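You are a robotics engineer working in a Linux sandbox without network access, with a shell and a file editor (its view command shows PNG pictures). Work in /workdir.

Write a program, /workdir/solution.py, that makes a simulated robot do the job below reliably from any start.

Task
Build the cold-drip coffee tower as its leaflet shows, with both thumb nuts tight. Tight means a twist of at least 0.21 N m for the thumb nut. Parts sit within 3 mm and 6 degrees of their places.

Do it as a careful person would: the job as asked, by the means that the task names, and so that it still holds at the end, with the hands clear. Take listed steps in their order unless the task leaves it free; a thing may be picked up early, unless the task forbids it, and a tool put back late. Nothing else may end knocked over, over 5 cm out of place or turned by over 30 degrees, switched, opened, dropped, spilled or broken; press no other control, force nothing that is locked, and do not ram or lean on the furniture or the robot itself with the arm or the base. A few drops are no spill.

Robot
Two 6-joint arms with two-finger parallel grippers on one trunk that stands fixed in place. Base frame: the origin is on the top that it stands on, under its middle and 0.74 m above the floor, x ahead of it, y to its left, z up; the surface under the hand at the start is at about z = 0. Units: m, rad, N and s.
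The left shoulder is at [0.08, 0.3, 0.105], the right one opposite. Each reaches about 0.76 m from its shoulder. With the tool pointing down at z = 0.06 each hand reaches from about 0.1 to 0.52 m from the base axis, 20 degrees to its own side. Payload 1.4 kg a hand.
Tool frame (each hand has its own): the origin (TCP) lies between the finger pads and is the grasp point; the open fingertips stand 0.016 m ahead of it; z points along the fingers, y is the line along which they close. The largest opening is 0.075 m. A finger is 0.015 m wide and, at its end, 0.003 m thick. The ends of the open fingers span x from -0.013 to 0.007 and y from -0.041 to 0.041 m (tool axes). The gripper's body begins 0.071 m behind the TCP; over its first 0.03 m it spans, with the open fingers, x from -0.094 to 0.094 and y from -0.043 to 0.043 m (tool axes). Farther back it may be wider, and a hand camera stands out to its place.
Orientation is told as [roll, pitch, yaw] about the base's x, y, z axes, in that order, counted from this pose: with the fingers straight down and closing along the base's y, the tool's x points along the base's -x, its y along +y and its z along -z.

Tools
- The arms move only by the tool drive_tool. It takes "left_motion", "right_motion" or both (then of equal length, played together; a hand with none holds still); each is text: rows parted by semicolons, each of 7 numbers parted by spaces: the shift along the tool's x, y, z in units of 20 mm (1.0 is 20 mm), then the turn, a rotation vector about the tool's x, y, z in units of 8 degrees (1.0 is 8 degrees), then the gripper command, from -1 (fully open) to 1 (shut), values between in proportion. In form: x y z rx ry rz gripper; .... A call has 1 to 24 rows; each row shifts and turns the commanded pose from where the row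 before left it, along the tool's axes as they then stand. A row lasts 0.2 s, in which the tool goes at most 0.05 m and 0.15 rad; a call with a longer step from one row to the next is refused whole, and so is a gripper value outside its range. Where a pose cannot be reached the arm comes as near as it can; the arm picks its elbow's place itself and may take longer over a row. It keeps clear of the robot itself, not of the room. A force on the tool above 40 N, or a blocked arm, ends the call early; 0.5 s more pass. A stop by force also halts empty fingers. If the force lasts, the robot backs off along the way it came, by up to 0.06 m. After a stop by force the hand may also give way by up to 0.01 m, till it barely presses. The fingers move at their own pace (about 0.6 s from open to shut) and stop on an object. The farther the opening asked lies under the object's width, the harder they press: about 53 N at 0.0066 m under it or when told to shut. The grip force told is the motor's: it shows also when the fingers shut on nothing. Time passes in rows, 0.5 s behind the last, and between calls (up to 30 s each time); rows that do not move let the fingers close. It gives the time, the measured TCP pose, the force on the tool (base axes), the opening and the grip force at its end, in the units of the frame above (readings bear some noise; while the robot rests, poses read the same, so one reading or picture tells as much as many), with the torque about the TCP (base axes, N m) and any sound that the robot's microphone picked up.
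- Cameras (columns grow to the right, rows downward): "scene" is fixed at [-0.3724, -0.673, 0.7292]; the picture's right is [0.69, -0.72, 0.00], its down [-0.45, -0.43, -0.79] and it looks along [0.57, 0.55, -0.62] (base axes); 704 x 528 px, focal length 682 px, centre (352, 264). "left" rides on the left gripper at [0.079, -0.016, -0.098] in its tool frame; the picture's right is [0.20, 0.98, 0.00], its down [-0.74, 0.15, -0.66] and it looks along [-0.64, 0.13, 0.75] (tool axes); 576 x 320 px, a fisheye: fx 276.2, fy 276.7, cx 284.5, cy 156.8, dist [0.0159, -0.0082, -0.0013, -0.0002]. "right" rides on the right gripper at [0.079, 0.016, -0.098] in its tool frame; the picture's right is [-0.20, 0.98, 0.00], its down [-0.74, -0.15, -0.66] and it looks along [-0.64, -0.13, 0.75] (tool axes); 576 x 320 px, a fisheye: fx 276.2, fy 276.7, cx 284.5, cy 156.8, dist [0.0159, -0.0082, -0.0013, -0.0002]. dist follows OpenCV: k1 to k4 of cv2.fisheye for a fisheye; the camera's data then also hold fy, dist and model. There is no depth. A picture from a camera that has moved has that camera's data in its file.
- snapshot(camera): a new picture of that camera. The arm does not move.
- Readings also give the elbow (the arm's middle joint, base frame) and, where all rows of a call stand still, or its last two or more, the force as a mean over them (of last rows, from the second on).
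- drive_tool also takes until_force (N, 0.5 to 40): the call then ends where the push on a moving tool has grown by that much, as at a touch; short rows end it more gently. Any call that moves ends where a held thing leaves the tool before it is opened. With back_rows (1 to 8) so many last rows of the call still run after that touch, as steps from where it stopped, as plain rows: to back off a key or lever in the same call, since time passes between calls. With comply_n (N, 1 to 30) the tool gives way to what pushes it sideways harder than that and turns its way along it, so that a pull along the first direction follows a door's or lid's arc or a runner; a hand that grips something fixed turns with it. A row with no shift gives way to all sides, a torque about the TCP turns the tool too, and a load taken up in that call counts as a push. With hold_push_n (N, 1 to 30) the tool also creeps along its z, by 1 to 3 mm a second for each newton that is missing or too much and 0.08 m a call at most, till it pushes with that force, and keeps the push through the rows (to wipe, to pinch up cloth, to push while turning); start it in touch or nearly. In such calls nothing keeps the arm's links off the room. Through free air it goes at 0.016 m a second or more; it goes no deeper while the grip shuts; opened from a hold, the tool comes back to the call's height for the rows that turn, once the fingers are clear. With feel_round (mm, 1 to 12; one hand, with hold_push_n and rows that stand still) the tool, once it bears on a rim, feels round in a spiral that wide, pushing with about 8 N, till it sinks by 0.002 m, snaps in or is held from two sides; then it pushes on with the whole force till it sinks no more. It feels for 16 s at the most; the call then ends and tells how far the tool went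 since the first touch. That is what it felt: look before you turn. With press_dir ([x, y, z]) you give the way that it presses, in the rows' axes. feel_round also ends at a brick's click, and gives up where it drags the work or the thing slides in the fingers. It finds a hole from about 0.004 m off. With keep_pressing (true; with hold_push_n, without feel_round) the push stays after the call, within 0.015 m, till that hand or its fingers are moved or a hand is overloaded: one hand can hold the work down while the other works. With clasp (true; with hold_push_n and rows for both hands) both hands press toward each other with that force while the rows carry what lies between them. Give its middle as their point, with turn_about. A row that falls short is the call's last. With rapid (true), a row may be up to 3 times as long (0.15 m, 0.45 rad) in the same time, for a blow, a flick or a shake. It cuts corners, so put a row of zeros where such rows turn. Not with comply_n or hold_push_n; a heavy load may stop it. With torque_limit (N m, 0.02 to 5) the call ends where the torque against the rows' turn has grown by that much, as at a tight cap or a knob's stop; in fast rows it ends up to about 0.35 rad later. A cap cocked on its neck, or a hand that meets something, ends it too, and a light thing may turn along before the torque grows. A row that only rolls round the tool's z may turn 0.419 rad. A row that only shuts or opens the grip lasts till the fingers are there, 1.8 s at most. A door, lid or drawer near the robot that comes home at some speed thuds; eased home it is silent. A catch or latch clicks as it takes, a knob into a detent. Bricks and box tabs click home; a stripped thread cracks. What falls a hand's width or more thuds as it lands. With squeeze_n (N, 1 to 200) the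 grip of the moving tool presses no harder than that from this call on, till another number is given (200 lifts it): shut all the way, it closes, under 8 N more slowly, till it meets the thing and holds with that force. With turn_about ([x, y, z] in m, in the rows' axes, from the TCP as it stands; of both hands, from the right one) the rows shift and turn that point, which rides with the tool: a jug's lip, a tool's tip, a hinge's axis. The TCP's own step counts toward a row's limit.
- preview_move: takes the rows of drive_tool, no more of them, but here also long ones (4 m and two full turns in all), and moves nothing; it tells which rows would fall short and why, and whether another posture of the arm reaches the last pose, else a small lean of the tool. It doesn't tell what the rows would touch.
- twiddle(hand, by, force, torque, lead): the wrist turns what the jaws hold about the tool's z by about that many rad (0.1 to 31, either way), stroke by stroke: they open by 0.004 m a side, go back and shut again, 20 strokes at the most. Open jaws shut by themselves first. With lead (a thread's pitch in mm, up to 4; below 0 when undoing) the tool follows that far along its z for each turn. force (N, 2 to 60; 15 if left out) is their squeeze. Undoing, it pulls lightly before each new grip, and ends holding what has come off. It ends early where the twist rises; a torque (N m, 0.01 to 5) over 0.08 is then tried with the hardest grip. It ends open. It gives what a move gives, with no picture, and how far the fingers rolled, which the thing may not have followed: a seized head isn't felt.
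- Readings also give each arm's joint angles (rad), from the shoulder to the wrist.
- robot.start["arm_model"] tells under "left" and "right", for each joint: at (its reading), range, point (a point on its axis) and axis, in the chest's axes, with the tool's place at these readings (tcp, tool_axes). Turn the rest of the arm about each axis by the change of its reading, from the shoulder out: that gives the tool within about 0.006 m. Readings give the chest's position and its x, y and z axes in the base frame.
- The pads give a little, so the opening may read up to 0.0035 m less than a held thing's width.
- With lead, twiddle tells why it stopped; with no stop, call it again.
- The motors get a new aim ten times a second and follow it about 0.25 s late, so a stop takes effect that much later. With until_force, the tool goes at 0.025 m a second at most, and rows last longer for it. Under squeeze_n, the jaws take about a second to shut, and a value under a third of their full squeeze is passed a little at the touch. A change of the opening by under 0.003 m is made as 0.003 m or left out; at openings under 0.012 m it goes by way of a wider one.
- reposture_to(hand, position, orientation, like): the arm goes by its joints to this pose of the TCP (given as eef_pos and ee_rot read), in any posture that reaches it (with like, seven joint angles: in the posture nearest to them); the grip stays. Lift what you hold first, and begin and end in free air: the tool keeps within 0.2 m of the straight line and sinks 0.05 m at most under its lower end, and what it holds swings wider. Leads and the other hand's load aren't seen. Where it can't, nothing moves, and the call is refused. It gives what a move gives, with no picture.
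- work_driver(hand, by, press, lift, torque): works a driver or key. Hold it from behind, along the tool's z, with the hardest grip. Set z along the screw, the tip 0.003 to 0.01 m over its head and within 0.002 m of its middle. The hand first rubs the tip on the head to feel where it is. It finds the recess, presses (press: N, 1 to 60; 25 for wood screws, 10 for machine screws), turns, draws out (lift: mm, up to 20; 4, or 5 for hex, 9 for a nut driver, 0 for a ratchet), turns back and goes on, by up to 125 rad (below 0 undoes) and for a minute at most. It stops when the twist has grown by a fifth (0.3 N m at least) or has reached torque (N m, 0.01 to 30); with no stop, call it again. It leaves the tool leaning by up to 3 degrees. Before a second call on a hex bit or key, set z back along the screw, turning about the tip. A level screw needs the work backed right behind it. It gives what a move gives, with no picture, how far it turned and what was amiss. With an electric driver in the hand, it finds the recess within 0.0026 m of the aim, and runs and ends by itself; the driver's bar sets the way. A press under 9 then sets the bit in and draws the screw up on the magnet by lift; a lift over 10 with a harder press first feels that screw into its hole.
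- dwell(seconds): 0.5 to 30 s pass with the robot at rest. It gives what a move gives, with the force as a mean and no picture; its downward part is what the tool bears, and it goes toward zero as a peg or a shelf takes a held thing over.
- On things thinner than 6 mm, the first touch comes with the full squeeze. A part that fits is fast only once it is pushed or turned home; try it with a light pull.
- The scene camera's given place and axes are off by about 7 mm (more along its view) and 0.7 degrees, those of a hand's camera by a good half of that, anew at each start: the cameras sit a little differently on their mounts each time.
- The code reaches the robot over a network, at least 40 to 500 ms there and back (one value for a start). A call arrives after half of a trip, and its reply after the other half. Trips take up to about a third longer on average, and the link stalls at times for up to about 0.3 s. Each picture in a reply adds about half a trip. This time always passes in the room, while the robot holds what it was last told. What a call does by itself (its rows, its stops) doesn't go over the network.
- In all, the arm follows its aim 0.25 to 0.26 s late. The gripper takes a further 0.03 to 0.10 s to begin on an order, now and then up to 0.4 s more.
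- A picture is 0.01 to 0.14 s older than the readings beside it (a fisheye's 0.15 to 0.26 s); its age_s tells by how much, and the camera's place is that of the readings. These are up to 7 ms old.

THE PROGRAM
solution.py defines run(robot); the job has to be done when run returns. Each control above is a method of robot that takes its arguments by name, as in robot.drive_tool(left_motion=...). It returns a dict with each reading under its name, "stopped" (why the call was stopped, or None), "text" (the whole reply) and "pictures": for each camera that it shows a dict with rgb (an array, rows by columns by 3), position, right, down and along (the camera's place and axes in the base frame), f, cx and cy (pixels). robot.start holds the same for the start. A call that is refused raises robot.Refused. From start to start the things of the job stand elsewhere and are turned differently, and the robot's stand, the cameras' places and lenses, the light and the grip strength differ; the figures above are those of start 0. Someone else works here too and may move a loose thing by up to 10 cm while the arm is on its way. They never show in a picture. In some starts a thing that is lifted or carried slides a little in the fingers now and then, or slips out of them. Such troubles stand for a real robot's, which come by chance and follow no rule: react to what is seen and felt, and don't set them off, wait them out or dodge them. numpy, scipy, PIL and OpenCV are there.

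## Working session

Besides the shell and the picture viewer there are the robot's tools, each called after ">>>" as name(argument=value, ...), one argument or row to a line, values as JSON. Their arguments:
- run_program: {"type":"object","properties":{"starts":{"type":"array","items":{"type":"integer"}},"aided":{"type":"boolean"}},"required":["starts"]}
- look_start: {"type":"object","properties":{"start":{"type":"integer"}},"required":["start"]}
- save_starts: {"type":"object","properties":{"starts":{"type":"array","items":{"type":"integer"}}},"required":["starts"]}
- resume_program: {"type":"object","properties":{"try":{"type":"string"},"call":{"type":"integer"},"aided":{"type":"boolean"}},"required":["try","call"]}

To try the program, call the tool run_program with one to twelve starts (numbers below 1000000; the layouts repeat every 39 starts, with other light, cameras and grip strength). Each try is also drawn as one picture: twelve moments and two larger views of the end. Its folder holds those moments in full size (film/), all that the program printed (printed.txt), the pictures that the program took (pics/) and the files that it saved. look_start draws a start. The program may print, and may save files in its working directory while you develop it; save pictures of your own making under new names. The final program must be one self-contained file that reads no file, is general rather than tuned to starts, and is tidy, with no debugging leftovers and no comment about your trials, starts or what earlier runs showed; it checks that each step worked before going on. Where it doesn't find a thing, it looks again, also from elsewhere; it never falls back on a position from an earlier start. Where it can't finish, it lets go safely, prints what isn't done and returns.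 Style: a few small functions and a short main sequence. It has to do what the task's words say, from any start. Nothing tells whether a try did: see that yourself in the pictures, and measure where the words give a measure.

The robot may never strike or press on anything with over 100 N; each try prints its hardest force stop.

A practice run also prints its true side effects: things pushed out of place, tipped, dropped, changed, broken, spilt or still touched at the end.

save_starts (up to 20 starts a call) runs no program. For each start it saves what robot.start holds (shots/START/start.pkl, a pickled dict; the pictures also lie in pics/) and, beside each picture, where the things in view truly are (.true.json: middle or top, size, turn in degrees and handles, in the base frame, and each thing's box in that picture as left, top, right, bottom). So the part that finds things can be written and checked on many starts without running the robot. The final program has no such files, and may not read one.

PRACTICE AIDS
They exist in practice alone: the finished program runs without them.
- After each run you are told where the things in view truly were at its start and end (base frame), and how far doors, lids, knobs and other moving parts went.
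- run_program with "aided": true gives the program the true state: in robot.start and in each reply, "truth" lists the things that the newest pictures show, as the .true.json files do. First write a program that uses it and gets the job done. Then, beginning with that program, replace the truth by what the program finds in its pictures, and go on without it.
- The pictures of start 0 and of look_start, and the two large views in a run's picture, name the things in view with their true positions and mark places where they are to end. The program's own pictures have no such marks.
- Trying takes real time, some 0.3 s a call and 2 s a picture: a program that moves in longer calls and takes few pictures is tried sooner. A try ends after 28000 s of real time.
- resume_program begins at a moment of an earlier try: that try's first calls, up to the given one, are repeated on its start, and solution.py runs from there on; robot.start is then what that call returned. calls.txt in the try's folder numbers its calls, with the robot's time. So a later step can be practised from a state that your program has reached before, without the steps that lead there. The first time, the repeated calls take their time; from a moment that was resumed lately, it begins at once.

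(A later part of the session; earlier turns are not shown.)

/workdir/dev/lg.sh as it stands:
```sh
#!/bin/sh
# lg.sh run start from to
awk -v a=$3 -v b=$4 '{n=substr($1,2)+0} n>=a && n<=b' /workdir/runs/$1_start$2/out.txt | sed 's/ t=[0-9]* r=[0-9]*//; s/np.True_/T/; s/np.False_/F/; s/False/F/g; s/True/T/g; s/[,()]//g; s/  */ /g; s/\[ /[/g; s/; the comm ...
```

```bash
cd /workdir; dev/lg.sh 017 1 442 556 170
```

```text
[442] INSPECTED nut err[-6.3 -6.5 2.8] tilt 0.0/0
[442] TAKE nut right cost 3.4 at [-5.3372 -6.3606 18.6618] t 50
[443] grip r 47.6 -> 47.9 0.0
[445] look r nut 30/0.81 err[-6.3 -6.4 2.8] tilt 0.5/0
[447] look r nut 118/0.58 err[-6.4 -6.3 3. ] tilt 0.7/0
[448] slide miss [-1.5 0.6 -0.4] F [0.2 -1.7 3.0]
[448] creep 0 miss [[-1.5 0.6 -0.4]]
[449] look r nut 125/0.57 err[-6.4 -6.3 2.9] tilt 0.9/0
[450] slide miss [-1.2 0.5 0.5] F [-0.3 -2.5 2.8]
[454] creep 4 miss [[-0.1 1.0 0.5]]
[455] look r nut 116/0.49 err[-6.2 -5.8 2.6] tilt 2.5/0
[456] grip r 0.0 -> 25.0 57.4
[457] slide miss [-2.4 -1.6 -4.1] F [-1.1 0.7 -4.4]
[458] look r nut 75/0.63 err[-5.4 -5.7 2.1] tilt 1.3/0
[458] held off plan [-0.7 0.1 1.6 0.1 0.0 -0.1]
[458] ENTER nut drop 0.0
[461] look rl nut 142/0.56 err[0.7 -0.2 2. ] tilt 5.1/0 | at [-73.8 1.9 236.3] lean [1.1 5. ] | base 29/0.45 err[-1.1 -4. 2.2] tilt 0.0/0 yaw -12.9/-12.0
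[462] slide miss [0.3 -0.9 -5.4] F [1.2 6.9 4.1]
[463] creep 1 miss [[0.0 -0.1 -1.0]]
[465] look rl nut 153/0.58 err[1. 0.9 1.2] tilt 0.2/5 | at [-75.2 1.2 220.5] lean [0. 0.2] | base 24/0.46 err[-1.1 -4. 2.2] tilt 0.1/0 yaw -13.0/-12.0
[469] creep 4 miss [[1.0 -1.2 -0.7]]
[471] look rl nut 159/0.59 err[2.2 1.3 1.9] tilt 0.4/5 | at [-73.7 -0.2 221.2] lean [-0.4 0.2] | base 28/0.44 err[-1. -4.1 2.2] tilt 0.1/0 yaw -13.0/-12.0
[472] slide miss [-1.2 0.4 5.1] F [2.0 6.2 4.6]
[474] look rl nut 80/0.63 err[2.3 3.2 1.5] tilt 2.8/6 | at [-75.7 0.9 217.7] lean [-0.2 -2.8] | base 22/0.44 err[-1.3 -3.4 2.1] tilt 0.1/0 yaw -13.0/-12.0
[475] slide miss [2.1 -2.1 -4.4] F [-0.8 -8.0 -6.2]
[477] look rl nut 142/0.67 err[3.6 2.2 0.9] tilt 2.3/3 | at [-74.8 -1.6 227.2] lean [0.5 2.1] | base 29/0.49 err[0.1 -4.3 1.9] tilt 0.2/0 yaw -13.0/-12.0
[478] slide miss [0.9 0.1 -0.7] F [2.1 8.2 4.8]
[479] creep 1 miss [[0.5 -0.6 0.6]]
[481] look rl nut 158/0.58 err[3. 2.7 1.3] tilt 0.7/4 | at [-72.9 0.2 221.6] lean [0.1 0.6] | base 27/0.39 err[-0.4 -4.2 2. ] tilt 0.2/0 yaw -13.1/-12.0
[485] creep 4 miss [[1.6 -0.6 -1.6]]
[487] look rl nut 150/0.59 err[3.4 3.7 1. ] tilt 1.2/5 | at [-73.4 0. 220.3] lean [-1.2 0.4] | base 24/0.49 err[-0.4 -4.2 2. ] tilt 0.2/0 yaw -13.2/-12.0
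[488] slide miss [0.4 -0.9 4.8] F [-0.9 7.5 3.9]
[490] look rl nut 131/0.60 err[4.4 3.6 0.8] tilt 0.5/6 | at [-74.8 -0. 217.1] lean [0.1 -0.5] | base 21/0.39 err[-0.2 -4.2 1.9] tilt 0.2/0 yaw -13.0/-12.0
[491] slide miss [1.7 -2.2 -4.6] F [-1.4 -7.4 -6.3]
[493] look rl nut 158/0.63 err[5.7 3.3 1.3] tilt 1.2/4 | at [-74.4 -2. 226.7] lean [0.2 1. ] | base 29/0.46 err[0.9 -4.7 1.7] tilt 0.3/0 yaw -13.0/-12.0
[494] slide miss [-1.2 -0.4 1.9] F [1.1 7.2 5.0]
[498] creep 4 miss [[-0.0 -0.7 2.0]]
[500] look rl nut 159/0.64 err[4.4 3.6 1.2] tilt 0.2/5 | at [-73.2 -0.6 223.6] lean [-0.1 0.1] | base 27/0.45 err[0.3 -4.5 1.8] tilt 0.3/0 yaw -13.1/-12.0
[504] creep 4 miss [[-2.0 0.5 4.2]]
[506] look rl nut 159/0.62 err[4.9 4.1 1.4] tilt 0.1/6 | at [-76.7 -0. 225.8] lean [-0.2 -0.2] | base 28/0.51 err[0.1 -4.4 1.8] tilt 0.2/0 yaw -13.2/-12.0
[507] slide miss [1.3 0.4 5. ] F [-0.6 8.5 4.5]
[509] look rl nut 151/0.61 err[5.9 3.9 0.8] tilt 0.9/6 | at [-74.9 1.8 217.1] lean [0.4 -0.7] | base 21/0.40 err[0.8 -4.8 1.8] tilt 0.3/0 yaw -13.1/-12.0
[510] slide miss [-1.1 -2. -4.4] F [0.3 -6.4 -6.4]
[512] look rl nut 137/0.64 err[4.7 4.6 1.5] tilt 0.3/5 | at [-73.6 -2.2 227.1] lean [0.1 0.1] | base 29/0.42 err[-0.6 -4.2 1.7] tilt 0.2/0 yaw -13.1/-12.0
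[513] slide miss [0.7 0.9 1.1] F [1.6 0.9 2.8]
[517] creep 4 miss [[0.6 -1.1 -2.3]]
[519] look rl nut 114/0.63 err[4.2 4.7 -0.1] tilt 1.1/4 | at [-74.2 -1.3 219.4] lean [-0.6 0.8] | base 24/0.56 err[-0.6 -4.2 1.7] tilt 0.2/0 yaw -13.1/-12.0
[523] creep 4 miss [[-0.1 -0.4 0.8]]
[525] look rl nut 128/0.65 err[3.8 4.8 0.6] tilt 0.6/5 | at [-74.9 -0.2 223.2] lean [-0.5 0.4] | base 28/0.50 err[-0.6 -4.3 1.7] tilt 0.2/0 yaw -13.2/-12.0
[526] slide miss [1.4 -0.3 5.3] F [-0.8 7.6 4.5]
[528] look rl nut 133/0.61 err[5.2 5.2 1.5] tilt 0.6/6 | at [-74.2 0.6 217. ] lean [0.2 -0.6] | base 21/0.43 err[-0.1 -4.4 1.7] tilt 0.3/0 yaw -13.1/-12.0
[529] slide miss [-0.1 0.1 -0.2] F [-0.8 -7.1 -6.1]
[529] ENTERED F
[529] SET DOWN
[532] look r nut 85/0.61 err[6.9 1.4 0.7] tilt 1.9/5
[533] slide miss [0.6 -1.3 2.2] F [-1.0 -1.0 1.5]
[533] RELEASE off [0.9 -1.0 1.3 0.3 -0.0 0.1]
[534] grip r 47.6 -> 47.9 0.0
[535] slide miss [1. -0.6 1.3] F [1.4 -0.2 -4.2]
[537] look lr nut 76/0.57 err[5.8 -0.9 -4.5] tilt 16.7/0
[537] PRINT Setback at the nut: the nut did not go in. 
[537] RECOVER 1
[537] TAKE nut right cost 5.5 at [5.5758 0.9832 21.3032] t 40
[540] look r nut 89/0.70 err[-5.5 -4.1 2.8] tilt 1.1/0
[542] look r nut 110/0.75 err[-5.5 -3.8 2.4] tilt 2.0/0
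[543] slide miss [1.9 -0.8 1.5] F [-0.4 2.7 3.0]
[544] creep 1 miss [[-0.2 -0.9 -0.1]]
[545] look r nut 133/0.77 err[-5.6 -3.6 1.8] tilt 5.8/0
[546] slide miss [-1.1 -3.5 9.2] F [-4.5 -9.4 20.2]
[550] creep 4 miss [[-2.5 -2.6 7.0]]
[551] look r nut 155/0.71 err[-6.1 -3.8 0.2] tilt 7.1/0
[552] grip r 0.0 -> 0.0 44.7
[552] LOSE nut 0 np.int64155 np.float640.7115388857970096 err[-0.3 -28. 0.1] tilt 5.8/0
[552] PRINT Setback at the nut: the nut is not between the fingers. 
[552] RECOVER 2
[553] grip r 16.0 -> 15.8 0.1
[555] grip r 4.0 -> 4.0 0.2
```

```bash
cd /workdir; cat dev/atlook.py dev/show.py; sed -n 1,77p dev/replay.py
```

```text
# state near a logged look: checkpoint + replayed readings
import sys; sys.path.insert(0,'/workdir/dev')
from replay import *
import os
def at(n,s,calls,ck=None):
    d=folder(n,s); log=pickle.load(open(d+'/log.pkl','rb')); st=pickle.load(open('/workdir/shots/%d/start.pkl'%(s%39),'rb'))
    cks=[pickle.load(open(f,'rb')) for f in glob.glob(d+'/ck_*.pkl')]; data=max([c for c in cks if c[2]<=calls[0]],key=lambda c:c[2]) if ck is None else pickle.load(open(d+'/ck_%d.pkl'%ck,'rb'))
    rig,parts=S.restore(None,data); T={a:S.frames(a.plan,a.aim)[-1] for a in rig.arms}; views=[]
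    for i,(name,k,r,_) in enumerate(log[data[2]+1:max(calls)+1],data[2]+1):
        if name=='snapshot' and i in calls:
            a=rig.arms[k['camera']=='right']; v=S.View(a,dict(r['pictures'][a.name],rgb=cv2.imread(d+'/v%04d.png'%i)[...,::-1].copy()),rig.arms); v.i=i; v.truth=r.get('truth'); views.append(v)
        elif name!='snapshot' and 'left_eef_pos' in r:
            for a in rig.arms:
                if name=='drive_tool' and a.name+'_motion' in k:
                    for row in k[a.name+'_motion'].split(';'): T[a]=T[a]@S.nudge(np.array(row.split()[:6],float)*np.repeat([.02,8*S.DEG],3))
                    a.aim=S.solve(a.plan,T[a])
                a.read(r)
                if name=='reposture_to' and k['hand']==a.name: a.aim=a.reading; T[a]=S.frames(a.plan,a.aim)[-1]; a.correct()
    return rig,views
if __name__=='__main__':
    for a in sys.argv[1:]:
        n,s,cs=a.split(':'); rig,V=at(int(n),int(s),list(map(int,cs.split(','))))
        for v in V:
            for t in rig.things: rig.loosen(t,.5)
            for k in (18,54): rig.covariance[k:k+6,k:k+6]+=np.eye(6)*1e-6
            rig.absorb([v]); print(s,v.i,' '.join('%s %d/%.2f/%.2f'%(t.kind[:4],*f) for t,f in rig.found.items() if f[0]>15))
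import sys,os; sys.path.insert(0,'/workdir/dev')
from view import *
# show.py cols scale run:start:call ...
ims=[];lab=[]
for a in sys.argv[3:]:
    n,s,cs=a.split(':')
    for c in cs.split(','):
        m=cv2.imread(folder(int(n),int(s))+'/v%04d.png'%int(c))[::-1,::-1,::-1]; ims.append((255*(m/255.)**.8).astype('u1')); lab.append('%s:%s'%(s,c))
sheet(ims,int(sys.argv[1]),float(sys.argv[2]),labels=lab)
import sys,types,glob,pickle,numpy as np,cv2,time
sys.path.insert(0,'/workdir/dev')
from view import load,sheet,folder
np.set_printoptions(precision=4,suppress=True,linewidth=200)
S=types.ModuleType('S'); sys.modules['S']=S
for f in sorted(glob.glob('/workdir/src/[a-z]_*.py'))+['/workdir/dev/log.py']: exec(compile(open(f).read(),f,'exec'),S.__dict__)
S.say=print
def replay(n,s=None,upto=None):
    d=folder(n,s); log=load(n,s) if n>8 else None
    if log is None:
        log=load(n,s); log[0][2]['pictures']=pickle.load(open('/workdir/shots/%s/start.pkl'%d.split('start')[-1],'rb'))['pictures']
    rig=S.Rig(types.SimpleNamespace(start=log[0][2])); T={a:S.frames(a.plan,a.aim)[-1] for a in rig.arms}; views=[]
    for i,(name,k,r,_) in enumerate(log[1:upto],1):
        if name=='snapshot':
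            if k['camera']=='scene': continue
            a=rig.arms[k['camera']=='right']; v=S.View(a,r['pictures'][a.name],rig.arms); v.i=i; v.truth=r.get('truth'); views.append(v)
        elif 'left_eef_pos' in r:
            for a in rig.arms:
                if name=='drive_tool' and a.name+'_motion' in k:
                    for row in k[a.name+'_motion'].split(';'): T[a]=T[a]@S.nudge(np.array(row.split()[:6],float)*np.repeat([.02,8*S.DEG],3))
                    a.aim=S.solve(a.plan,T[a])
                a.read(r)
    return rig,views,log
def calibrated(n,s):
    rig,views,log=replay(n,s,46); f='/tmp/cal_%d_%d.pkl'%(n,s)
    try: P,E,N=pickle.load(open(f,'rb'))
    except Exception:
        P=S.calibrate(rig.arms,views[:28]); E=[a.errors for a in rig.arms]; N=[v.noise for v in views]; pickle.dump((P,E,N),open(f,'wb'))
    for a,e in zip(rig.arms,E): a.errors=e.copy(); a.correct()
    for v,e in zip(views,N): v.noise=e.copy(); v.locate()
    return rig,views,log,P
def side(v,pose,R=36,z0=-6,z1=86,k=6,grid=True):
    "picture rectified to the limb plane of an axis"
    eye=S.carry(S.inv(pose),v.pose[None,:3,3])[0]; r,z=np.meshgrid(np.arange(-R*k,R*k)/k*1e-3,np.arange(z1*k,z0*k,-1)/k*1e-3)
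    a=np.arctan2(eye[1],eye[0])+np.arccos(np.clip(r/np.hypot(*eye[:2]),-1,1))
    uv=v.pixels(S.carry(pose,np.stack([r*np.cos(a),r*np.sin(a),z],-1).reshape(-1,3))).reshape(*r.shape,2).astype('f')
    m=cv2.remap(v.rgb,uv[...,0],uv[...,1],cv2.INTER_CUBIC); m=(255*(m/255.)**.75).astype('u1')
    if grid:
        for zz in range(-(-z0//5)*5,z1,5):
            for rr in range(-R//5*5+5,R,5): cv2.circle(m,((rr+R)*k,(z1-zz)*k),1+(rr==0 or zz%10==0 and rr%10==0),(255,0,0),-1)
            if zz%10==0: cv2.putText(m,str(zz),(0,(z1-zz)*k+4),0,.4,(255,255,0))
    return m
def overlay(v,things,scene=None,k=2,crop=None,gam=.8):
    v.locate(); o=S.Outline(v,things,scene or things); o.search(4); m=cv2.resize((255*(v.rgb/255.)**gam).astype('u1'),None,fx=k,fy=k,interpolation=cv2.INTER_CUBIC)
    good=((o.strength*np.exp(-o.found**2)).sum(1)>.15)
    for p,g in zip(o.pixels,good): cv2.circle(m,tuple(((p+.5)*k*16-8).round().astype(int)),12,(0,255,0) if g else (255,0,0),-1,cv2.LINE_AA,4)
    if crop is not None:
        c=(v.pixels(np.array([crop[0]]))[0]*k).astype(int); r=crop[1]*k; m=np.pad(m,((r+900,r+900),(r+900,r+900),(0,0)))[c[1]+900:c[1]+900+2*r,c[0]+900:c[0]+900+2*r]
    return np.ascontiguousarray(m[::-1,::-1])
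def report(things):
    for t in things:
        if hasattr(t,'truth'):
            c=S.carry(t.pose,np.array([[0,0,t.truth['size'][2]/2]]))[0]; print('  %-8s err'%t.kind,((c-t.truth['centre'])*1e3).round(1),'tilt %.1f/%s'%(np.degrees(np.arccos(t.pose[2,2])),t.truth['tilt']),'yaw %.1f/%s'%(np.degrees(np.arctan2(t.pose[1,0],t.pose[0,0])),t.truth['yaw']) if t.kind in('base','shelf','board','leaflet') else '',getattr(t,'sup',''))
from scipy.linalg import block_diag
def free_views(n,s,iters=2,verbose=False):
    "camera poses from outlines alone, things held near their true places"
    rig,V,log,P=calibrated(n,s); T=[t for t in S.true_things(log[0][2]['truth']) if t.kind!='leaflet' and t.truth['tilt']<1]; sc=T+[S.Thing('table',np.eye(4))]+[S.Thing('x',t.local@S.shift(z=0),[S.Round('paper',55 if t.kind!='shelf' else 100,-20,80)]) for t in S.true_things(log[0][2]['truth']) if t.truth['tilt']>=1]
    for a in rig.arms: a.gains=S.balance([v for v in V[:28] if v.arm is a])
    T0=[t.local for t in T]; P=block_diag(P*4,*[np.diag(np.array([3e-4,3e-4,1e-5,1e-5,1e-5,.005])**2) for t in T])
    S.fit(V[:28],T,sc,rig.arms,P,rounds=4,noise=2)
    for t,p in zip(T,T0): t.local=p
    for it in range(iters):
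        for v in V:
            v.locate()
            if len(S.Outline(v,T,sc).owner)<150: v.n=0; continue
            e=v.arm.errors; sp=np.full(36,1e-7); sp[S.MOUNT]=[.004]*3+[.012]*3 if it==0 else [.002]*3+[.005]*3
            C,sup=S.fit([v],T,sc,[v.arm],np.diag(np.r_[sp,np.full(6*len(T),1e-7)]**2),rounds=4); v.locate(); cam=v.pose; v.arm.errors=e; v.C=C[S.MOUNT,S.MOUNT]
            r,m=v.joints[v.arm]; v.noise=S.solve(v.arm.stand,cam@S.inv(v.arm.camera))-r-m@e[:24]; v.locate(); v.n=sum(a*b for a,b in sup.values()); v.sup=v.n/sum(a for a,b in sup.values())
        S.fit([v for v in V if v.n],T,sc,[],np.diag(np.tile([1e-4,1e-4,1e-6,1e-6,1e-6,.002],len(T))**2),rounds=1,noise=3)
    return rig,V,T,sc
def plane(v,pose,z,R=45,k=6,cx=0,RY=None):
    RY=RY or R; x,y=np.meshgrid(np.arange(-R*k,R*k)/k+cx,np.arange(RY*k,-RY*k,-1)/k)
    uv=v.pixels(S.carry(pose,np.stack([x,y,z+0*x],-1).reshape(-1,3)*1e-3)).reshape(*x.shape,2).astype('f')
    m=cv2.remap(v.rgb,uv[...,0],uv[...,1],cv2.INTER_CUBIC); m=(255*(m/255.)**.7).astype('u1')
    for yy in range(-RY//5*5+5,RY,5):
        for xx in range(-(-(cx-R)//5)*5,cx+R,5): cv2.circle(m,((xx+R-cx)*k,(RY-yy)*k),1+(xx==0 or yy==0),(255,0,0),-1)
    return m
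```

```bash
cd /workdir; export OMP_NUM_THREADS=1 OPENBLAS_NUM_THREADS=1; python3 dev/show.py 3 1 017:1:460,461,470,471,473,474
```

```text
(no output)
```

View /tmp/m.png

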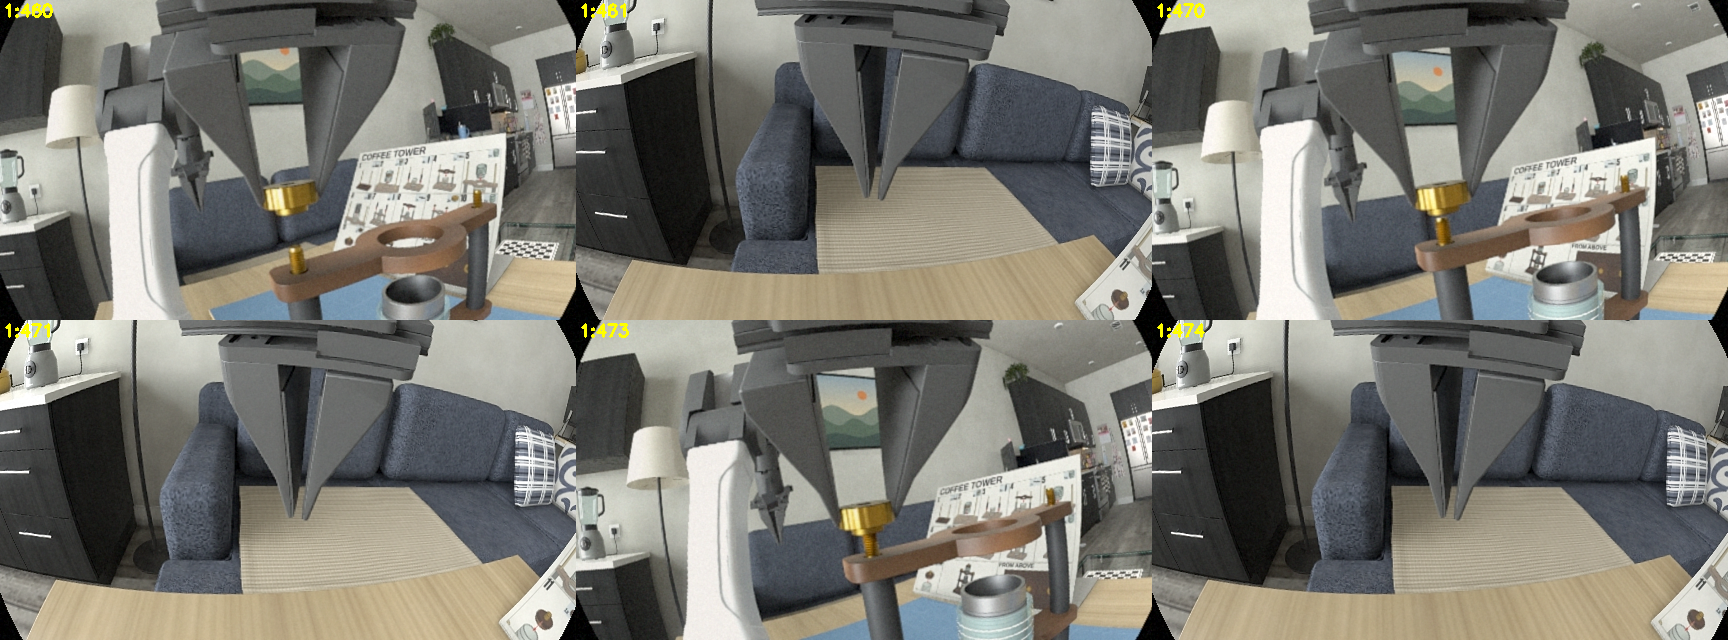

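```bash
cd /workdir; export OMP_NUM_THREADS=1 OPENBLAS_NUM_THREADS=1; python3 dev/show.py 3 1 017:1:532,536,537,542,545,551; dev/lg.sh 017 1 628 696 150 | grep -v creep | tail -32
```

```text
[647] held off plan [-0.1 0.1 -0.1 -0.1 4.3 0.1]
[647] ENTER nut drop 0.0
[651] look rl nut 102/0.47 err[-0.1 -1.8 2. ] tilt 2.8/3 | at [-72.4 0.1 234.7] lean [-0.6 2.7] | base 14/0.51 err[-0.7 -4. 1.9] tilt 0.0/0 yaw -13.5/
[652] slide miss [4. -0. -2.1] F [2.5 8.2 4.8]
[655] look rl nut 136/0.58 err[-1.7 2.1 1. ] tilt 1.3/5 | at [-76.9 3.5 220.7] lean [1. -0.9] | base 14/0.53 err[-0.7 -4.1 1.9] tilt 0.0/0 yaw -13.5/-
[661] look rl nut 158/0.60 err[-1.6 3.2 1.9] tilt 0.9/5 | at [-75. 1. 224.6] lean [-0.1 -0.8] | base 14/0.40 err[-0.7 -4.1 1.8] tilt 0.1/0 yaw -13.5/-
[662] slide miss [0.1 0.3 6.1] F [3.3 7.5 5.2]
[664] look rl nut 152/0.65 err[-2. 4.2 0.9] tilt 0.9/5 | at [-76. 1.7 217.5] lean [-0.1 -0.9] | base 8/0.45 err[-0.5 -4.3 1.9] tilt 0.0/0 yaw -13.6/-1
[665] slide miss [4. 0.1 -1.9] F [-5.4 -8.4 -7.5]
[667] look rl nut 161/0.54 err[-1.2 5.5 0.6] tilt 0.3/4 | at [-72.8 2.3 230.5] lean [0.3 -0.2] | base 21/0.49 err[0. -5.1 1.7] tilt 0.1/0 yaw -13.8/-1
[668] slide miss [0.6 -0.2 2.1] F [4.2 6.5 5.1]
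[672] look rl nut 149/0.47 err[-2.4 5.6 0.8] tilt 0.4/4 | at [-73.8 -0.4 219.7] lean [-0.2 0.2] | base 19/0.41 err[-0.5 -4.9 1.8] tilt 0.1/0 yaw -13.8
[676] look rl nut 150/0.42 err[-1.7 6.7 0.8] tilt 0.3/4 | at [-75.2 0.3 220.6] lean [0.1 0.2] | base 18/0.45 err[-0.5 -4.8 1.8] tilt 0.1/0 yaw -13.8/-
[677] slide miss [-0.2 1.8 5.1] F [2.3 7.3 4.8]
[679] look rl nut 151/0.61 err[-1.1 7.1 0.6] tilt 0.7/5 | at [-76.9 2.7 217.4] lean [0.1 -0.7] | base 11/0.55 err[-0.1 -5.1 1.8] tilt 0.1/0 yaw -13.8/
[680] slide miss [3.8 0.3 -1.5] F [-4.2 -6.9 -7.0]
[682] look rl nut 158/0.49 err[-2.2 7.3 0.8] tilt 0.4/4 | at [-71.1 2.4 230.9] lean [-0.2 0.2] | base 22/0.55 err[-0.4 -5.2 1.6] tilt 0.2/0 yaw -13.8/
[683] slide miss [-0.8 0.9 1.6] F [4.7 7.1 5.1]
[686] look rl nut 158/0.55 err[-2.2 8.5 0.7] tilt 0.4/3 | at [-74.6 0.5 221.8] lean [-0. 0.3] | base 22/0.45 err[-0.5 -5. 1.7] tilt 0.2/0 yaw -13.8/-1
[688] look rl nut 159/0.48 err[-2.1 8.4 0.8] tilt 0.4/3 | at [-74.6 0.3 221.8] lean [-0. 0.3] | base 22/0.42 err[-0.4 -4.9 1.7] tilt 0.2/0 yaw -13.8/-
[689] slide miss [-0.8 -0.4 1.1] F [3.9 6.1 4.7]
[691] look rl nut 151/0.59 err[-2.2 9.1 1.2] tilt 0.3/4 | at [-75.7 -0.2 213. ] lean [-0.3 -0. ] | base 14/0.50 err[-0.6 -4.7 1.7] tilt 0.1/0 yaw -13.
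[691] ENTERED T
[691] RELEASE off [-0.7 0.1 0.0 -0.1 -0.3 -0.2]
[692] # drive_tool ['heard: thud']
[692] grip r 47.6 -> 47.9 0.0
[693] slide miss [1.9 2.4 0.9] F [-4.0 -5.8 -6.2]
[695] look lr nut 107/0.12 err[79.9 135.2 219.1] tilt 0.2/90 | at [-74.3 0.6 213.2] lean [-0. 0.2] | base 17/0.59 err[-0.8 -4.9 1.4] tilt 0.1/0 yaw -1
[695] LOSE nut 10.29903020600679 np.int64107 np.float640.12126212242491512 err[79.9 135.2 219.1] tilt 0.2/90
[695] PRINT Setback at the nut: the nut is not where it was. 
[695] RECOVER 3
[696] grip r 4.0 -> 4.2 0.1
```

View /tmp/m.png

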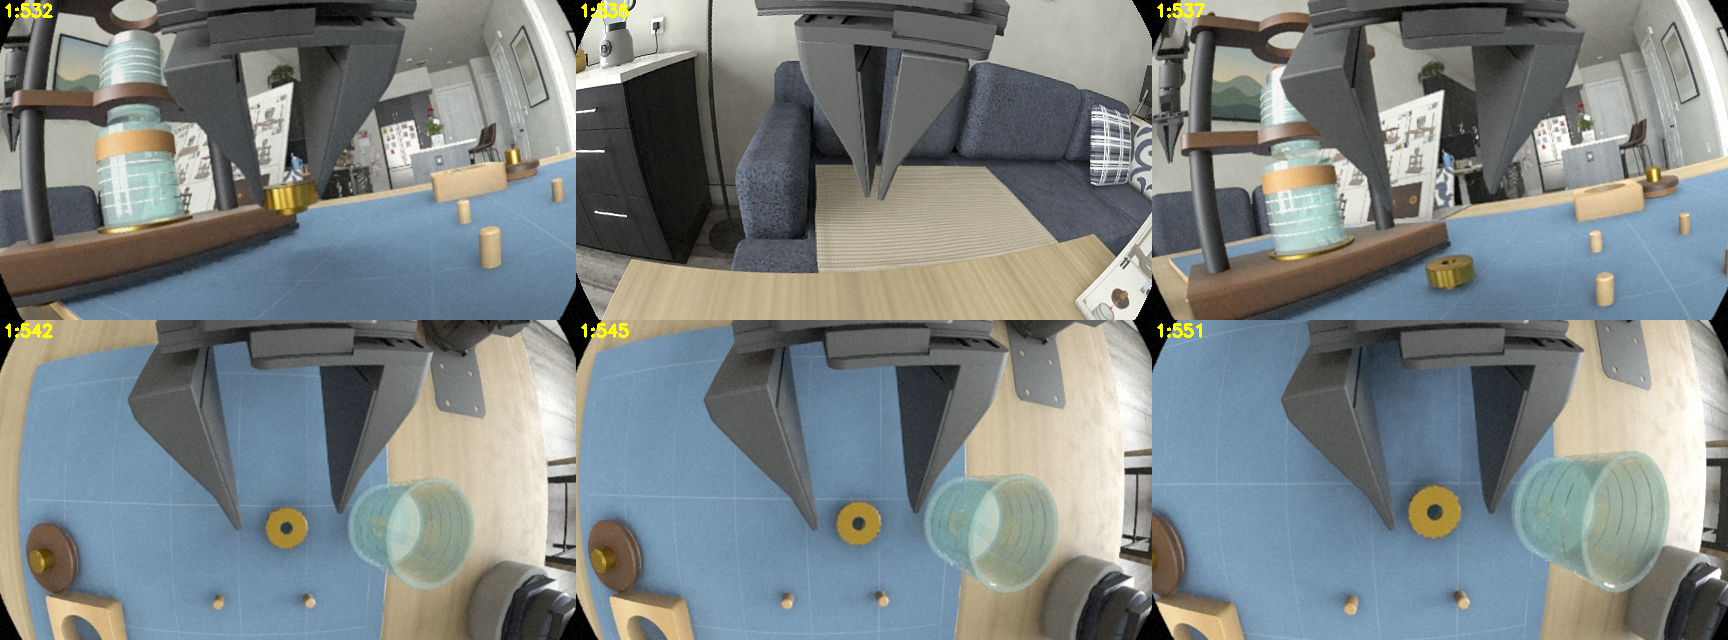

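```bash
cd /workdir; dev/lg.sh 017 1 831 908 170 | grep -v 'creep\|slide'
```

```text
[831] INSPECTED nut err[-1.5 -6. 3.5] tilt 93.9/90
[831] TAKE nut right cost 3.1 at [-9.2793 3.3774 8.1322] t 95
[834] grip r 47.6 -> 47.4 0.0
[837] look r nut 87/0.57 err[-1.9 -5.7 3.4] tilt 92.6/90
[839] look r nut 112/0.69 err[-1.4 -5.2 2.4] tilt 89.5/90
[842] look r nut 120/0.74 err[-1.5 -4.9 1.9] tilt 89.5/90
[846] look r nut 149/0.73 err[-1.6 -4.8 1.9] tilt 89.1/90
[847] grip r 0.0 -> 25.1 57.9
[849] look r nut 81/0.69 err[-1.3 -4.4 1.5] tilt 90.7/89
[849] held off plan [-0.4 0.1 -0.3 -0.0 0.4 -0.0]
[849] ENTER nut drop 0.0
[853] look rl nut 79/0.67 err[0.9 -2.2 -0.1] tilt 1.8/178 | at [-73.9 -0.2 233. ] lean [0.7 1.6] | base 22/0.56 err[-0.3 -4.3 2.4] tilt 0.0/0 yaw -13.3/-12.0
[859] look rl nut 66/0.62 err[0.2 -1.2 -0.6] tilt 0.1/179 | at [-75.4 -0.3 222.5] lean [0.1 -0. ] | base 11/0.42 err[-0.4 -4.2 2.4] tilt 0.0/0 yaw -13.3/-12.0
[865] look rl nut 71/0.62 err[-0. -2.3 -0.9] tilt 0.5/179 | at [-75.5 -0.3 222.2] lean [-0.1 -0.5] | base 11/0.46 err[-0.4 -4.3 2.4] tilt 0.0/0 yaw -13.3/-12.0
[868] look rl nut 52/0.58 err[0.1 -1.6 -0.9] tilt 0.6/180 | at [-74.5 -0.1 215.3] lean [0.1 -0.5] | base 9/0.41 err[-0.2 -4.3 2.3] tilt 0.1/0 yaw -13.3/-12.0
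[868] ENTERED T
[868] RELEASE off [-0.3 -0.4 2.3 -0.0 -0.5 0.0]
[869] grip r 47.6 -> 48.1 0.1
[872] look lr nut 75/0.61 err[1.7 2.7 0.8] tilt 1.6/180 | at [-74.8 5.9 204.1] lean [1.4 -0.8] | base 14/0.76 err[-0.6 -3.8 2.3] tilt 0.2/0 yaw -13.1/-12.0
[872] PRINT Setback at the nut: the nut does not sit right. 
[872] RECOVER 5
[872] TAKE nut right cost 3.8 at [-8.9136 -3.2443 16.3199] t 65
[874] look r nut 23/0.07 err[2. 2.4 0.3] tilt 1.1/180 | at [-74.9 5.5 203.8] lean [1.1 -0.2] | base 16/0.28 err[-0.3 -4. 2.1] tilt 0.1/0 yaw -13.3/-12.0 MISS nut 4 23/0.0
[876] look r nut 89/0.47 err[1.2 1.1 -2.7] tilt 5.1/180 | at [-75.2 3. 200.8] lean [-1.8 4.7] | base 8/0.45 err[-0.2 -3.9 2. ] tilt 0.1/0 yaw -13.4/-12.0
[879] look r nut 83/0.48 err[1.2 1. -3. ] tilt 5.7/180 | at [-75. 3. 200.7] lean [-2.3 5.1] | base 8/0.43 err[-0.3 -4. 2. ] tilt 0.1/0 yaw -13.4/-12.0
[883] look r nut 77/0.39 err[1.6 0.4 -2.8] tilt 5.9/180 | at [-74.6 2.6 200.8] lean [-2.2 5.4] | base 6/0.07 err[-0.3 -4. 2. ] tilt 0.1/0 yaw -13.3/-12.0
[884] grip r 0.0 -> 25.0 58.0
[885] look r nut 51/0.52 err[-0.2 -1.6 -2.4] tilt 4.9/179 | at [-75.9 0.3 201.1] lean [-2.3 4.2] | base 6/0.02 err[-0.3 -4.1 2. ] tilt 0.1/0 yaw -13.3/-12.0
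[885] held off plan [3.2 -0.1 -0.9 0.1 -0.5 -0.1]
[885] RELEASE off [0.6 0.7 -11.9 -0.7 4.7 -0.1]
[886] grip r 47.6 -> 48.0 0.0
[889] look lr nut 149/0.56 err[0.7 -4.4 -3.3] tilt 12.6/179 | at [-74.7 -2.5 200.6] lean [-4.7 11.5] | base 8/0.48 err[0.1 -4.8 1.8] tilt 0.0/0 yaw -13.4/-12.0
[889] PRINT Setback at the nut: the nut does not sit right. 
[889] RECOVER 6
[889] TAKE nut right cost 4.2 at [-3.4276 9.4173 13.7517] t 80
[892] look r nut 64/0.64 err[-0.9 -2.8 -2.6] tilt 5.7/179 | at [-77.3 -0.8 201.2] lean [2.7 5. ] | base 16/0.40 err[-0. -4.6 1.7] tilt 0.0/0 yaw -13.5/-12.0
[895] look r nut 68/0.59 err[-1.1 -3. -2.6] tilt 4.9/179 | at [-77.5 -0.8 201.2] lean [2.4 4.2] | base 17/0.27 err[-0. -4.5 1.7] tilt 0.0/0 yaw -13.3/-12.0
[901] look r nut 83/0.72 err[-1.1 -3.1 -2.5] tilt 3.8/179 | at [-77.4 -0.6 201.3] lean [1.8 3.3] | base 0/0.00 err[-0. -4.7 1.7] tilt 0.0/0 yaw -13.3/-12.0
[902] grip r 0.0 -> 25.0 58.0
[903] look r nut 55/0.65 err[0.4 -3. -2.3] tilt 3.8/179 | at [-75.9 -0.3 201.5] lean [2. 3.2] | base 0/0.00 err[-0. -4.4 1.7] tilt 0.0/0 yaw -13.3/-12.0
[903] held off plan [2.8 0.2 1.0 -0.1 -0.8 0.2]
[903] RELEASE off [0.0 0.9 -11.5 2.9 2.4 -0.1]
[904] grip r 47.6 -> 47.9 0.0
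[907] look lr nut 81/0.72 err[-0. -2.7 -2.3] tilt 2.1/180 | at [-76.1 -0.1 201.5] lean [1.3 1.5] | base 14/0.23 err[-0.2 -4.3 1.6] tilt 0.1/0 yaw -13.4/-12.0
[907] PRINT Setback at the nut: the nut does not sit right. 
[907] RECOVER 7
[907] TAKE nut right cost 5.1 at [-8.4342 -4.8695 15.4805] t 70
```

```bash
cd /workdir; for s in 16 20; do echo == $s; grep 'TAKE\|PRINT\|LOSE\|SWEEP\|INSPECTED\|SET DOWN\|ENTERED False\|   #' runs/017_start$s/out.txt | sed 's/ r=[0-9]*//; s/np.[a-z]*64//g' | cut -c1-130 | uniq -f2; done
```

```text
== 16
[44 t=54] TAKE carafe left cost 1.7 at [-0.173  -0.9811 36.0872] t 5
[78 t=136] TAKE tube right cost 2.7 at [-5.0753  2.9302 66.6294] t 65
[130 t=207] TAKE tube right cost 2.6 at [-5.507   2.0044 66.6294] t 65
[166 t=262] TAKE shelf left cost 2.3 at [58. -0. 22.] t 0
[183 t=294] SET DOWN
[190 t=306] TAKE shelf left cost 5.3 at [ -5.719  -28.4603  21.0549] t 20
[203 t=326] SET DOWN
[211 t=339] TAKE shelf right cost 7.4 at [-4.3037 28.9755 20.1603] t 30
[265 t=403] TAKE grounds left cost 1.9 at [ 0.4132  0.4924 43.234 ] t 50
[307 t=464] TAKE strainer left cost 2.2 at [ 2.4171 -4.1865 47.1605] t 35
[354 t=530] TAKE tube left cost 2.2 at [-4.8745  0.8595 68.5355] t 45
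[393 t=586] TAKE tube right cost 1.8 at [ 3.8934  0.6865 69.6228] t 50
[441 t=654] TAKE shelf left cost 2.1 at [58. -0. 22.] t 0
[457 t=687] SET DOWN
[464 t=697] TAKE shelf left cost 2.5 at [47. -0. 22.] t 0
[475 t=713] SET DOWN
[482 t=725] TAKE shelf left cost 3.1 at [45.8754  0.     22.0491] t 5
[494 t=749] SET DOWN
[502 t=764] TAKE shelf right cost 5.4 at [-20.5801  21.258   19.0177] t 40
[552 t=832]  INSPECTED nut err[41.1 16.  -2.3] tilt 107.4/0
[560 t=848]  INSPECTED nut err[  0.2 -13.1   0.8] tilt 0.0/0
[560 t=848] TAKE nut right cost 3.6 at [ 7.3091 -2.6603 19.364 ] t 45
[597 t=897]  SWEEP 80 left t 50
[598 t=905] PRINT Setback at the nut: no clear way for the right arm. 
[598 t=905]  SWEEP 80 left t 50
[598 t=905] PRINT Setback at the nut: no clear way for the right arm. 
[598 t=905]  SWEEP 80 left t 50
[598 t=905] PRINT Setback at the nut: no clear way for the right arm. 
[598 t=905]  SWEEP 80 left t 50
[598 t=905] PRINT Setback at the nut: no clear way for the right arm. 
[598 t=905]  SWEEP 80 left t 55
[598 t=905] PRINT Setback at the nut: no clear way for the right arm. 
[598 t=905]  SWEEP 80 left t 50
[598 t=905] PRINT Setback at the nut: no clear way for the right arm. 
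[598 t=905]  SWEEP 80 left t 50
[598 t=905] PRINT Setback at the nut: no clear way for the right arm. 
[598 t=905]  SWEEP 85 left t 60
[598 t=905] PRINT Setback at the nut: no clear way for the right arm. 
[598 t=905]  SWEEP 75 left t 45
[598 t=905] PRINT Setback at the nut: no clear way for the right arm. 
[598 t=905]  SWEEP 75 left t 45
[598 t=905] PRINT Setback at the nut: no clear way for the right arm. 
[598 t=905] PRINT Giving up: too many setbacks at the nut. 
[598 t=905] PRINT The right arm stays where it is: no clear way for the right arm. 
[598 t=905] PRINT Not done: nut, nut, flask, lid. 
== 20
[44 t=57] TAKE carafe left cost 0.9 at [-0.4924  0.5868 36.6428] t 40
[88 t=163] TAKE tube right cost 1.8 at [ 4.0795  1.4848 69.2606] t 55
[130 t=245] TAKE tube right cost 2.6 at [-1.0177  5.7714 66.6294] t 65
[148 t=288]  ENTERED False
[148 t=288] SET DOWN
[148 t=288] PRINT Setback at the tube: no place to set the tube down. 
[180 t=334] PRINT Setback at the tube: the tube does not sit right. 
[180 t=334] TAKE tube right cost 2.7 at [ 5.0753  2.9302 66.6294] t 65
[184 t=343] LOSE base 27.232973883024755 ((94), (0.06126840953140161)) err[  9.8 -10.3   2.3] tilt 0.1/0 yaw 97.0/-91.0
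[184 t=343] PRINT Setback at the tube: the base is not where it was. 
[230 t=447] LOSE tube 0 ((274), (0.18079380728874742)) err[18.2  0.7  2.7] tilt 2.3/0
[230 t=447] TAKE shelf left cost 4.6 at [-13.4266  26.1989  19.6179] t 35
[275 t=537] TAKE grounds left cost 1.2 at [ 0.4532  0.7849 43.5774] t 25
[291 t=569]    # drive_tool ['stopped in row 5 (left hand): the held thing left the tool; the commanded pose is now the measured o
[292 t=570] PRINT Setback at the grounds: stopped in row 5 (left hand): the held thing left the tool; the commanded pose is now th
[292 t=570] LOSE grounds 0 ((145), (0.7151106228397573)) err[ 51.7 -60.2  88.9] tilt 9.3/0
[337 t=671] TAKE grounds left cost 1.2 at [ 0.9063 -0.     43.5774] t 25
[378 t=747] TAKE strainer left cost 2.1 at [-2.8064  3.3446 47.5622] t 30
[415 t=813] TAKE tube left cost 2.2 at [ 0.      4.9497 68.5355] t 45
[454 t=875] TAKE tube left cost 1.8 at [ 2.7906  3.3257 69.2606] t 55
[507 t=947] TAKE shelf left cost 4.4 at [ 23.9589 -17.3613  19.0177] t 40
[557 t=1036]  INSPECTED nut err[-1.3 -5.1  2.9] tilt 0.0/0
[565 t=1057]  INSPECTED nut err[ 1.2 -2.8  1.1] tilt 54.5/53
[565 t=1057] TAKE nut right cost 4.0 at [ 4.3825 -7.5908 17.9166] t 55
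[619 t=1132]    # drive_tool ['heard: thud']
[622 t=1134] LOSE nut 12.703212545467817 ((186), (0.09120984318165229)) err[ 69.3 -50.6 215. ] tilt 0.2/0
[622 t=1134] PRINT Setback at the nut: the nut is not where it was. 
[685 t=1291]  INSPECTED nut err[ 5.3 -2.1  2.4] tilt 0.0/0
[685 t=1291] TAKE nut right cost 6.3 at [ 5.3372 -6.3606 18.6618] t 50
[727 t=1360]  SWEEP 65 left t 40
[966 t=1837] TAKE nut left cost 2.5 at [-0.766   0.6428 23.    ] t 0
[981 t=1872] SET DOWN
[989 t=1888] TAKE nut left cost 4.0 at [-5.5109  4.6242 20.0177] t 40
[1019 t=1935]  SWEEP 105 right t 50
[1199 t=2292] TAKE flask left cost 1.0 at [ 0.262   0.7198 47.3572] t 40
[1239 t=2356] TAKE lid left cost 3.3 at [-6.5274  3.7686 32.019 ] t 50
[1324 t=2524] PRINT Not done: tube. 
```

```bash
cd /workdir; export OMP_NUM_THREADS=1 OPENBLAS_NUM_THREADS=1; dev/lg.sh 017 20 130 232 200 | grep -v 'creep' | cut -c1-200
```

```text
[130] look lr tube 101/0.72 err[2.6 -3.5 1.4] tilt 0.5/0 | at [-75.3 -0. 25.1] lean [0.1 0.6] | base 389/0.65 err[3.7 -3.4 1.8] tilt 0.1/0 yaw 100.2/-79.0
[130] DONE mount tube setbacks 0 err[2.6 -3.5 1.4] tilt 0.5/0 [-75.3 -0. 25.1]
[130] CHECKPOINT 2 cpu 132 MB 323
[130] TAKE tube right cost 2.6 at [-1.0177 5.7714 66.6294] t 65
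[135] look r tube 51/0.54 err[1.5 -4.2 2.5] tilt 0.5/0
[136] slide miss [0.7 -1.8 0.2] F [-2.6 1.2 1.1]
[138] look r tube 36/0.67 err[1.8 -4.1 2.4] tilt 0.4/0
[139] slide miss [-0.5 -0.6 1.3] F [-0.7 -0.2 1.9]
[140] look r tube 75/0.84 err[2.2 -3.9 2.3] tilt 0.4/0
[141] grip r 0.0 -> 16.9 54.1
[142] slide miss [-0.3 -2.4 -2.5] F [-0.8 0.2 -3.1]
[143] look r tube 42/0.84 err[2.5 -3.5 1.7] tilt 0.5/0
[143] held off plan [0.3 0.1 0.8 -0.1 -0.3 0.1]
[143] ENTER tube drop 0.0
[148] look rl tube 72/0.51 err[5.2 -4.4 35.2] tilt 1.5/1 | at [73.3 0.2 267.9] lean [-1.3 -0.4] | base 98/0.75 err[3.7 -3.5 1.7] tilt 0.1/0 yaw 100.2/-79.0
[148] ENTERED F
[148] SET DOWN
[148] PRINT Setback at the tube: no place to set the tube down. 
[148] RECOVER 1
[148] ENTER tube drop 0.012857142857142859
[153] look rl tube 74/0.67 err[3.5 -3.4 -0.1] tilt 3.3/4 | at [62.7 -1.3 201.7] lean [3.3 0.1] | base 26/0.34 err[3.7 -3.5 1.7] tilt 0.1/0 yaw 100.2/-79.0
[154] slide miss [1. -7.9 -11.3] F [1.0 -7.9 -4.1]
[160] look rl tube 73/0.67 err[2.8 -2.6 0.3] tilt 3.5/4 | at [64. 2.1 215.1] lean [3.3 -1.1] | base 15/0.37 err[3.7 -3.5 1.7] tilt 0.1/0 yaw 100.2/-79.0
[166] look rl tube 73/0.67 err[2.6 -2.5 0.5] tilt 3.2/4 | at [64.4 2.5 215.3] lean [2.9 -1.5] | base 17/0.30 err[3.7 -3.5 1.7] tilt 0.1/0 yaw 100.2/-79.0
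[167] slide miss [-6.1 -7.4 -1.5] F [1.0 3.6 3.2]
[169] look rl tube 66/0.68 err[4.3 -3.3 0.6] tilt 2.1/3 | at [66.5 7.8 205.3] lean [2.2 -0.5] | base 18/0.54 err[3.5 -3.6 1.7] tilt 0.1/0 yaw 100.2/-79.0
[169] ENTERED T
[170] slide miss [-5.5 -6.6 3.3] F [-6.3 -6.8 7.7]
[172] look rl tube 74/0.80 err[4.9 -2.4 1.6] tilt 0.9/1 | at [66.6 10.5 40.6] lean [0. 0.5] | base 154/0.58 err[4.4 -2.8 1.2] tilt 1.4/1 yaw 97.8/-81.0
[176] RELEASE off [1.4 12.7 6.0 1.0 0.7 2.5]
[177] grip r 38.0 -> 37.9 0.1
[178] slide miss [-1.8 4.8 6.1] F [1.1 -0.8 -4.1]
[180] look lr tube 31/0.35 err[19.2 0.5 2.8] tilt 1.2/0 | at [72.7 -8.5 25.9] lean [0.5 -1. ] | base 233/0.29 err[9.8 -10.2 2.2] tilt 0.2/0 yaw 96.8/-91.0 MISS carafe 6 118/0.17 MISS tube 4 21/0.05
[180] PRINT Setback at the tube: the tube does not sit right. 
[180] RECOVER 2
[180] TAKE tube right cost 2.7 at [5.0753 2.9302 66.6294] t 65
[182] look r tube 13/0.71 err[1.5 -4.6 1.5] tilt 0.2/0 MISS base 12 82/0.10 MISS carafe 6 0/0.00 MISS tube 4 0/0.00
[184] look r tube 48/0.71 err[1.6 -4.5 1.8] tilt 0.2/0 MISS base 27 94/0.06 MISS carafe 6 0/0.00 MISS tube 9 62/0.17
[184] LOSE base 27.232973883024755 np.int6494 np.float640.06126840953140161 err[9.8 -10.3 2.3] tilt 0.1/0 yaw 97.0/-91.0
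[184] PRINT Setback at the tube: the base is not where it was. 
[184] RECOVER 3
[185] grip r 4.0 -> 3.7 0.1
[230] LOSE tube 0 np.int64274 np.float640.18079380728874742 err[18.2 0.7 2.7] tilt 2.3/0
[230] STOCK lost [] board 0.68? ; leaflet 0.57 ; shelf 0.81 err[5.8 -4.7 0.9] tilt 0.2/0 yaw 89.4/-90.0; shelf 0.78 err[5.2 -3.5 1.2] tilt 0.1/0 yaw 89.4/-90.0; flask 0.67 err[4. -5.4 1.2] tilt 0.3/0;
[230] DONE mount tube setbacks 3 err[2.9 -4.2 1.6] tilt 0.0/0 [75.7 -1. 25.1]
[230] CHECKPOINT 3 cpu 181 MB 333
[230] TAKE shelf left cost 4.6 at [-13.4266 26.1989 19.6179] t 35
[231] grip l 29.0 -> 29.3 0.0
```

```bash
cd /workdir; export OMP_NUM_THREADS=1 OPENBLAS_NUM_THREADS=1; python3 dev/show.py 3 1 017:20:143,147,148,152,153,618; dev/lg.sh 017 20 580 623 190 | grep -v 'creep' | cut -c1-190
```

```text
[580] grip r 0.0 -> 26.4 54.0
[581] slide miss [2.3 -4.1 -1.7] F [-0.3 -0.5 -3.7]
[582] look r nut 104/0.71 err[0.9 -4.1 2.1] tilt 51.4/53 MISS tube 224 0/0.00
[582] held off plan [-0.6 -0.0 -0.8 0.1 -2.5 -0.1]
[582] ENTER nut drop 0.0
[587] look rl nut 152/0.58 err[5.9 -2.9 1.6] tilt 2.3/4 | at [-73.6 -13.3 223.8] lean [-1.9 1. ] | base 97/0.64 err[4.5 -3.5 1.6] tilt 0.2/0 yaw -91.9/-91.0 MISS tube 227 18/0.04
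[588] slide miss [-3.2 -3.2 -0.1] F [3.0 7.8 4.8]
[592] look rl nut 181/0.52 err[5.9 -2.6 1.5] tilt 1.2/2 | at [-74.4 -0.3 221.6] lean [-1. 0.2] | base 98/0.65 err[4.6 -3.5 1.6] tilt 0.2/0 yaw -91.9/-91.0 MISS tube 231 17/0.02
[596] look rl nut 210/0.55 err[5.1 -3.1 1.9] tilt 1.6/2 | at [-74.9 -0.1 223.1] lean [-1.4 0.2] | base 100/0.62 err[4.6 -3.5 1.6] tilt 0.2/0 yaw -91.9/-91.0 MISS tube 235 17/0.05
[597] slide miss [-0.3 0.5 5.1] F [4.2 7.2 3.7]
[599] look rl nut 237/0.60 err[5.8 -3.3 2.1] tilt 0.0/0 | at [-75.2 -0.3 217.1] lean [0. -0.] | base 85/0.68 err[4.5 -3.5 1.5] tilt 0.0/0 yaw -92.0/-91.0 MISS tube 239 18/0.02
[600] slide miss [-0.9 -4.2 -8.1] F [-4.3 -7.9 -7.0]
[602] look rl nut 246/0.57 err[5.5 -3.1 1.7] tilt 1.6/1 | at [-70. -1.7 223.9] lean [-1.4 0.2] | base 101/0.65 err[4.6 -3.6 1.5] tilt 0.2/0 yaw -91.9/-91.0 MISS tube 243 17/0.02
[603] slide miss [-0.9 -0.1 0.5] F [3.9 7.8 4.9]
[609] look rl nut 235/0.57 err[6.1 -4. 2.3] tilt 0.9/2 | at [-74.5 0.7 221.4] lean [0.5 0.7] | base 100/0.64 err[4.6 -3.7 1.5] tilt 0.2/0 yaw -91.9/-91.0 MISS tube 247 18/0.03
[615] look rl nut 237/0.56 err[5.8 -3.3 2.4] tilt 0.9/2 | at [-75.3 0.3 221.5] lean [0.8 0.5] | base 102/0.65 err[4.7 -3.7 1.5] tilt 0.2/0 yaw -91.9/-91.0 MISS tube 251 21/0.06
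[616] slide miss [-10.2 4.8 3.3] F [2.9 6.9 4.1]
[618] look rl nut 228/0.59 err[5.2 -3.5 2.3] tilt 0.5/0 | at [-79.7 -10.2 215.4] lean [0.5 0.3] | base 84/0.67 err[4.6 -3.7 1.6] tilt 0.1/0 yaw -92.1/-91.0 MISS tube 255 19/0.03
[618] ENTERED T
[618] RELEASE off [-10.8 -2.9 2.4 0.2 0.6 1.8]
[619] # drive_tool ['heard: thud']
[619] grip r 47.6 -> 47.3 0.1
[620] slide miss [-2.5 -3.9 -0.4] F [-1.4 -1.6 -5.2]
[622] look lr nut 186/0.09 err[69.3 -50.6 215. ] tilt 0.2/0 | at [-75. -0.4 213.3] lean [0.1 -0.2] | base 76/0.71 err[4.8 -3.9 1.5] tilt 0.2/0 yaw -92.1/-91.0 MISS tube 259 20/0.05 MISS nut 
[622] LOSE nut 12.703212545467817 np.int64186 np.float640.09120984318165229 err[69.3 -50.6 215. ] tilt 0.2/0
[622] PRINT Setback at the nut: the nut is not where it was. 
[622] RECOVER 1
[623] grip r 4.0 -> 4.3 0.1
```

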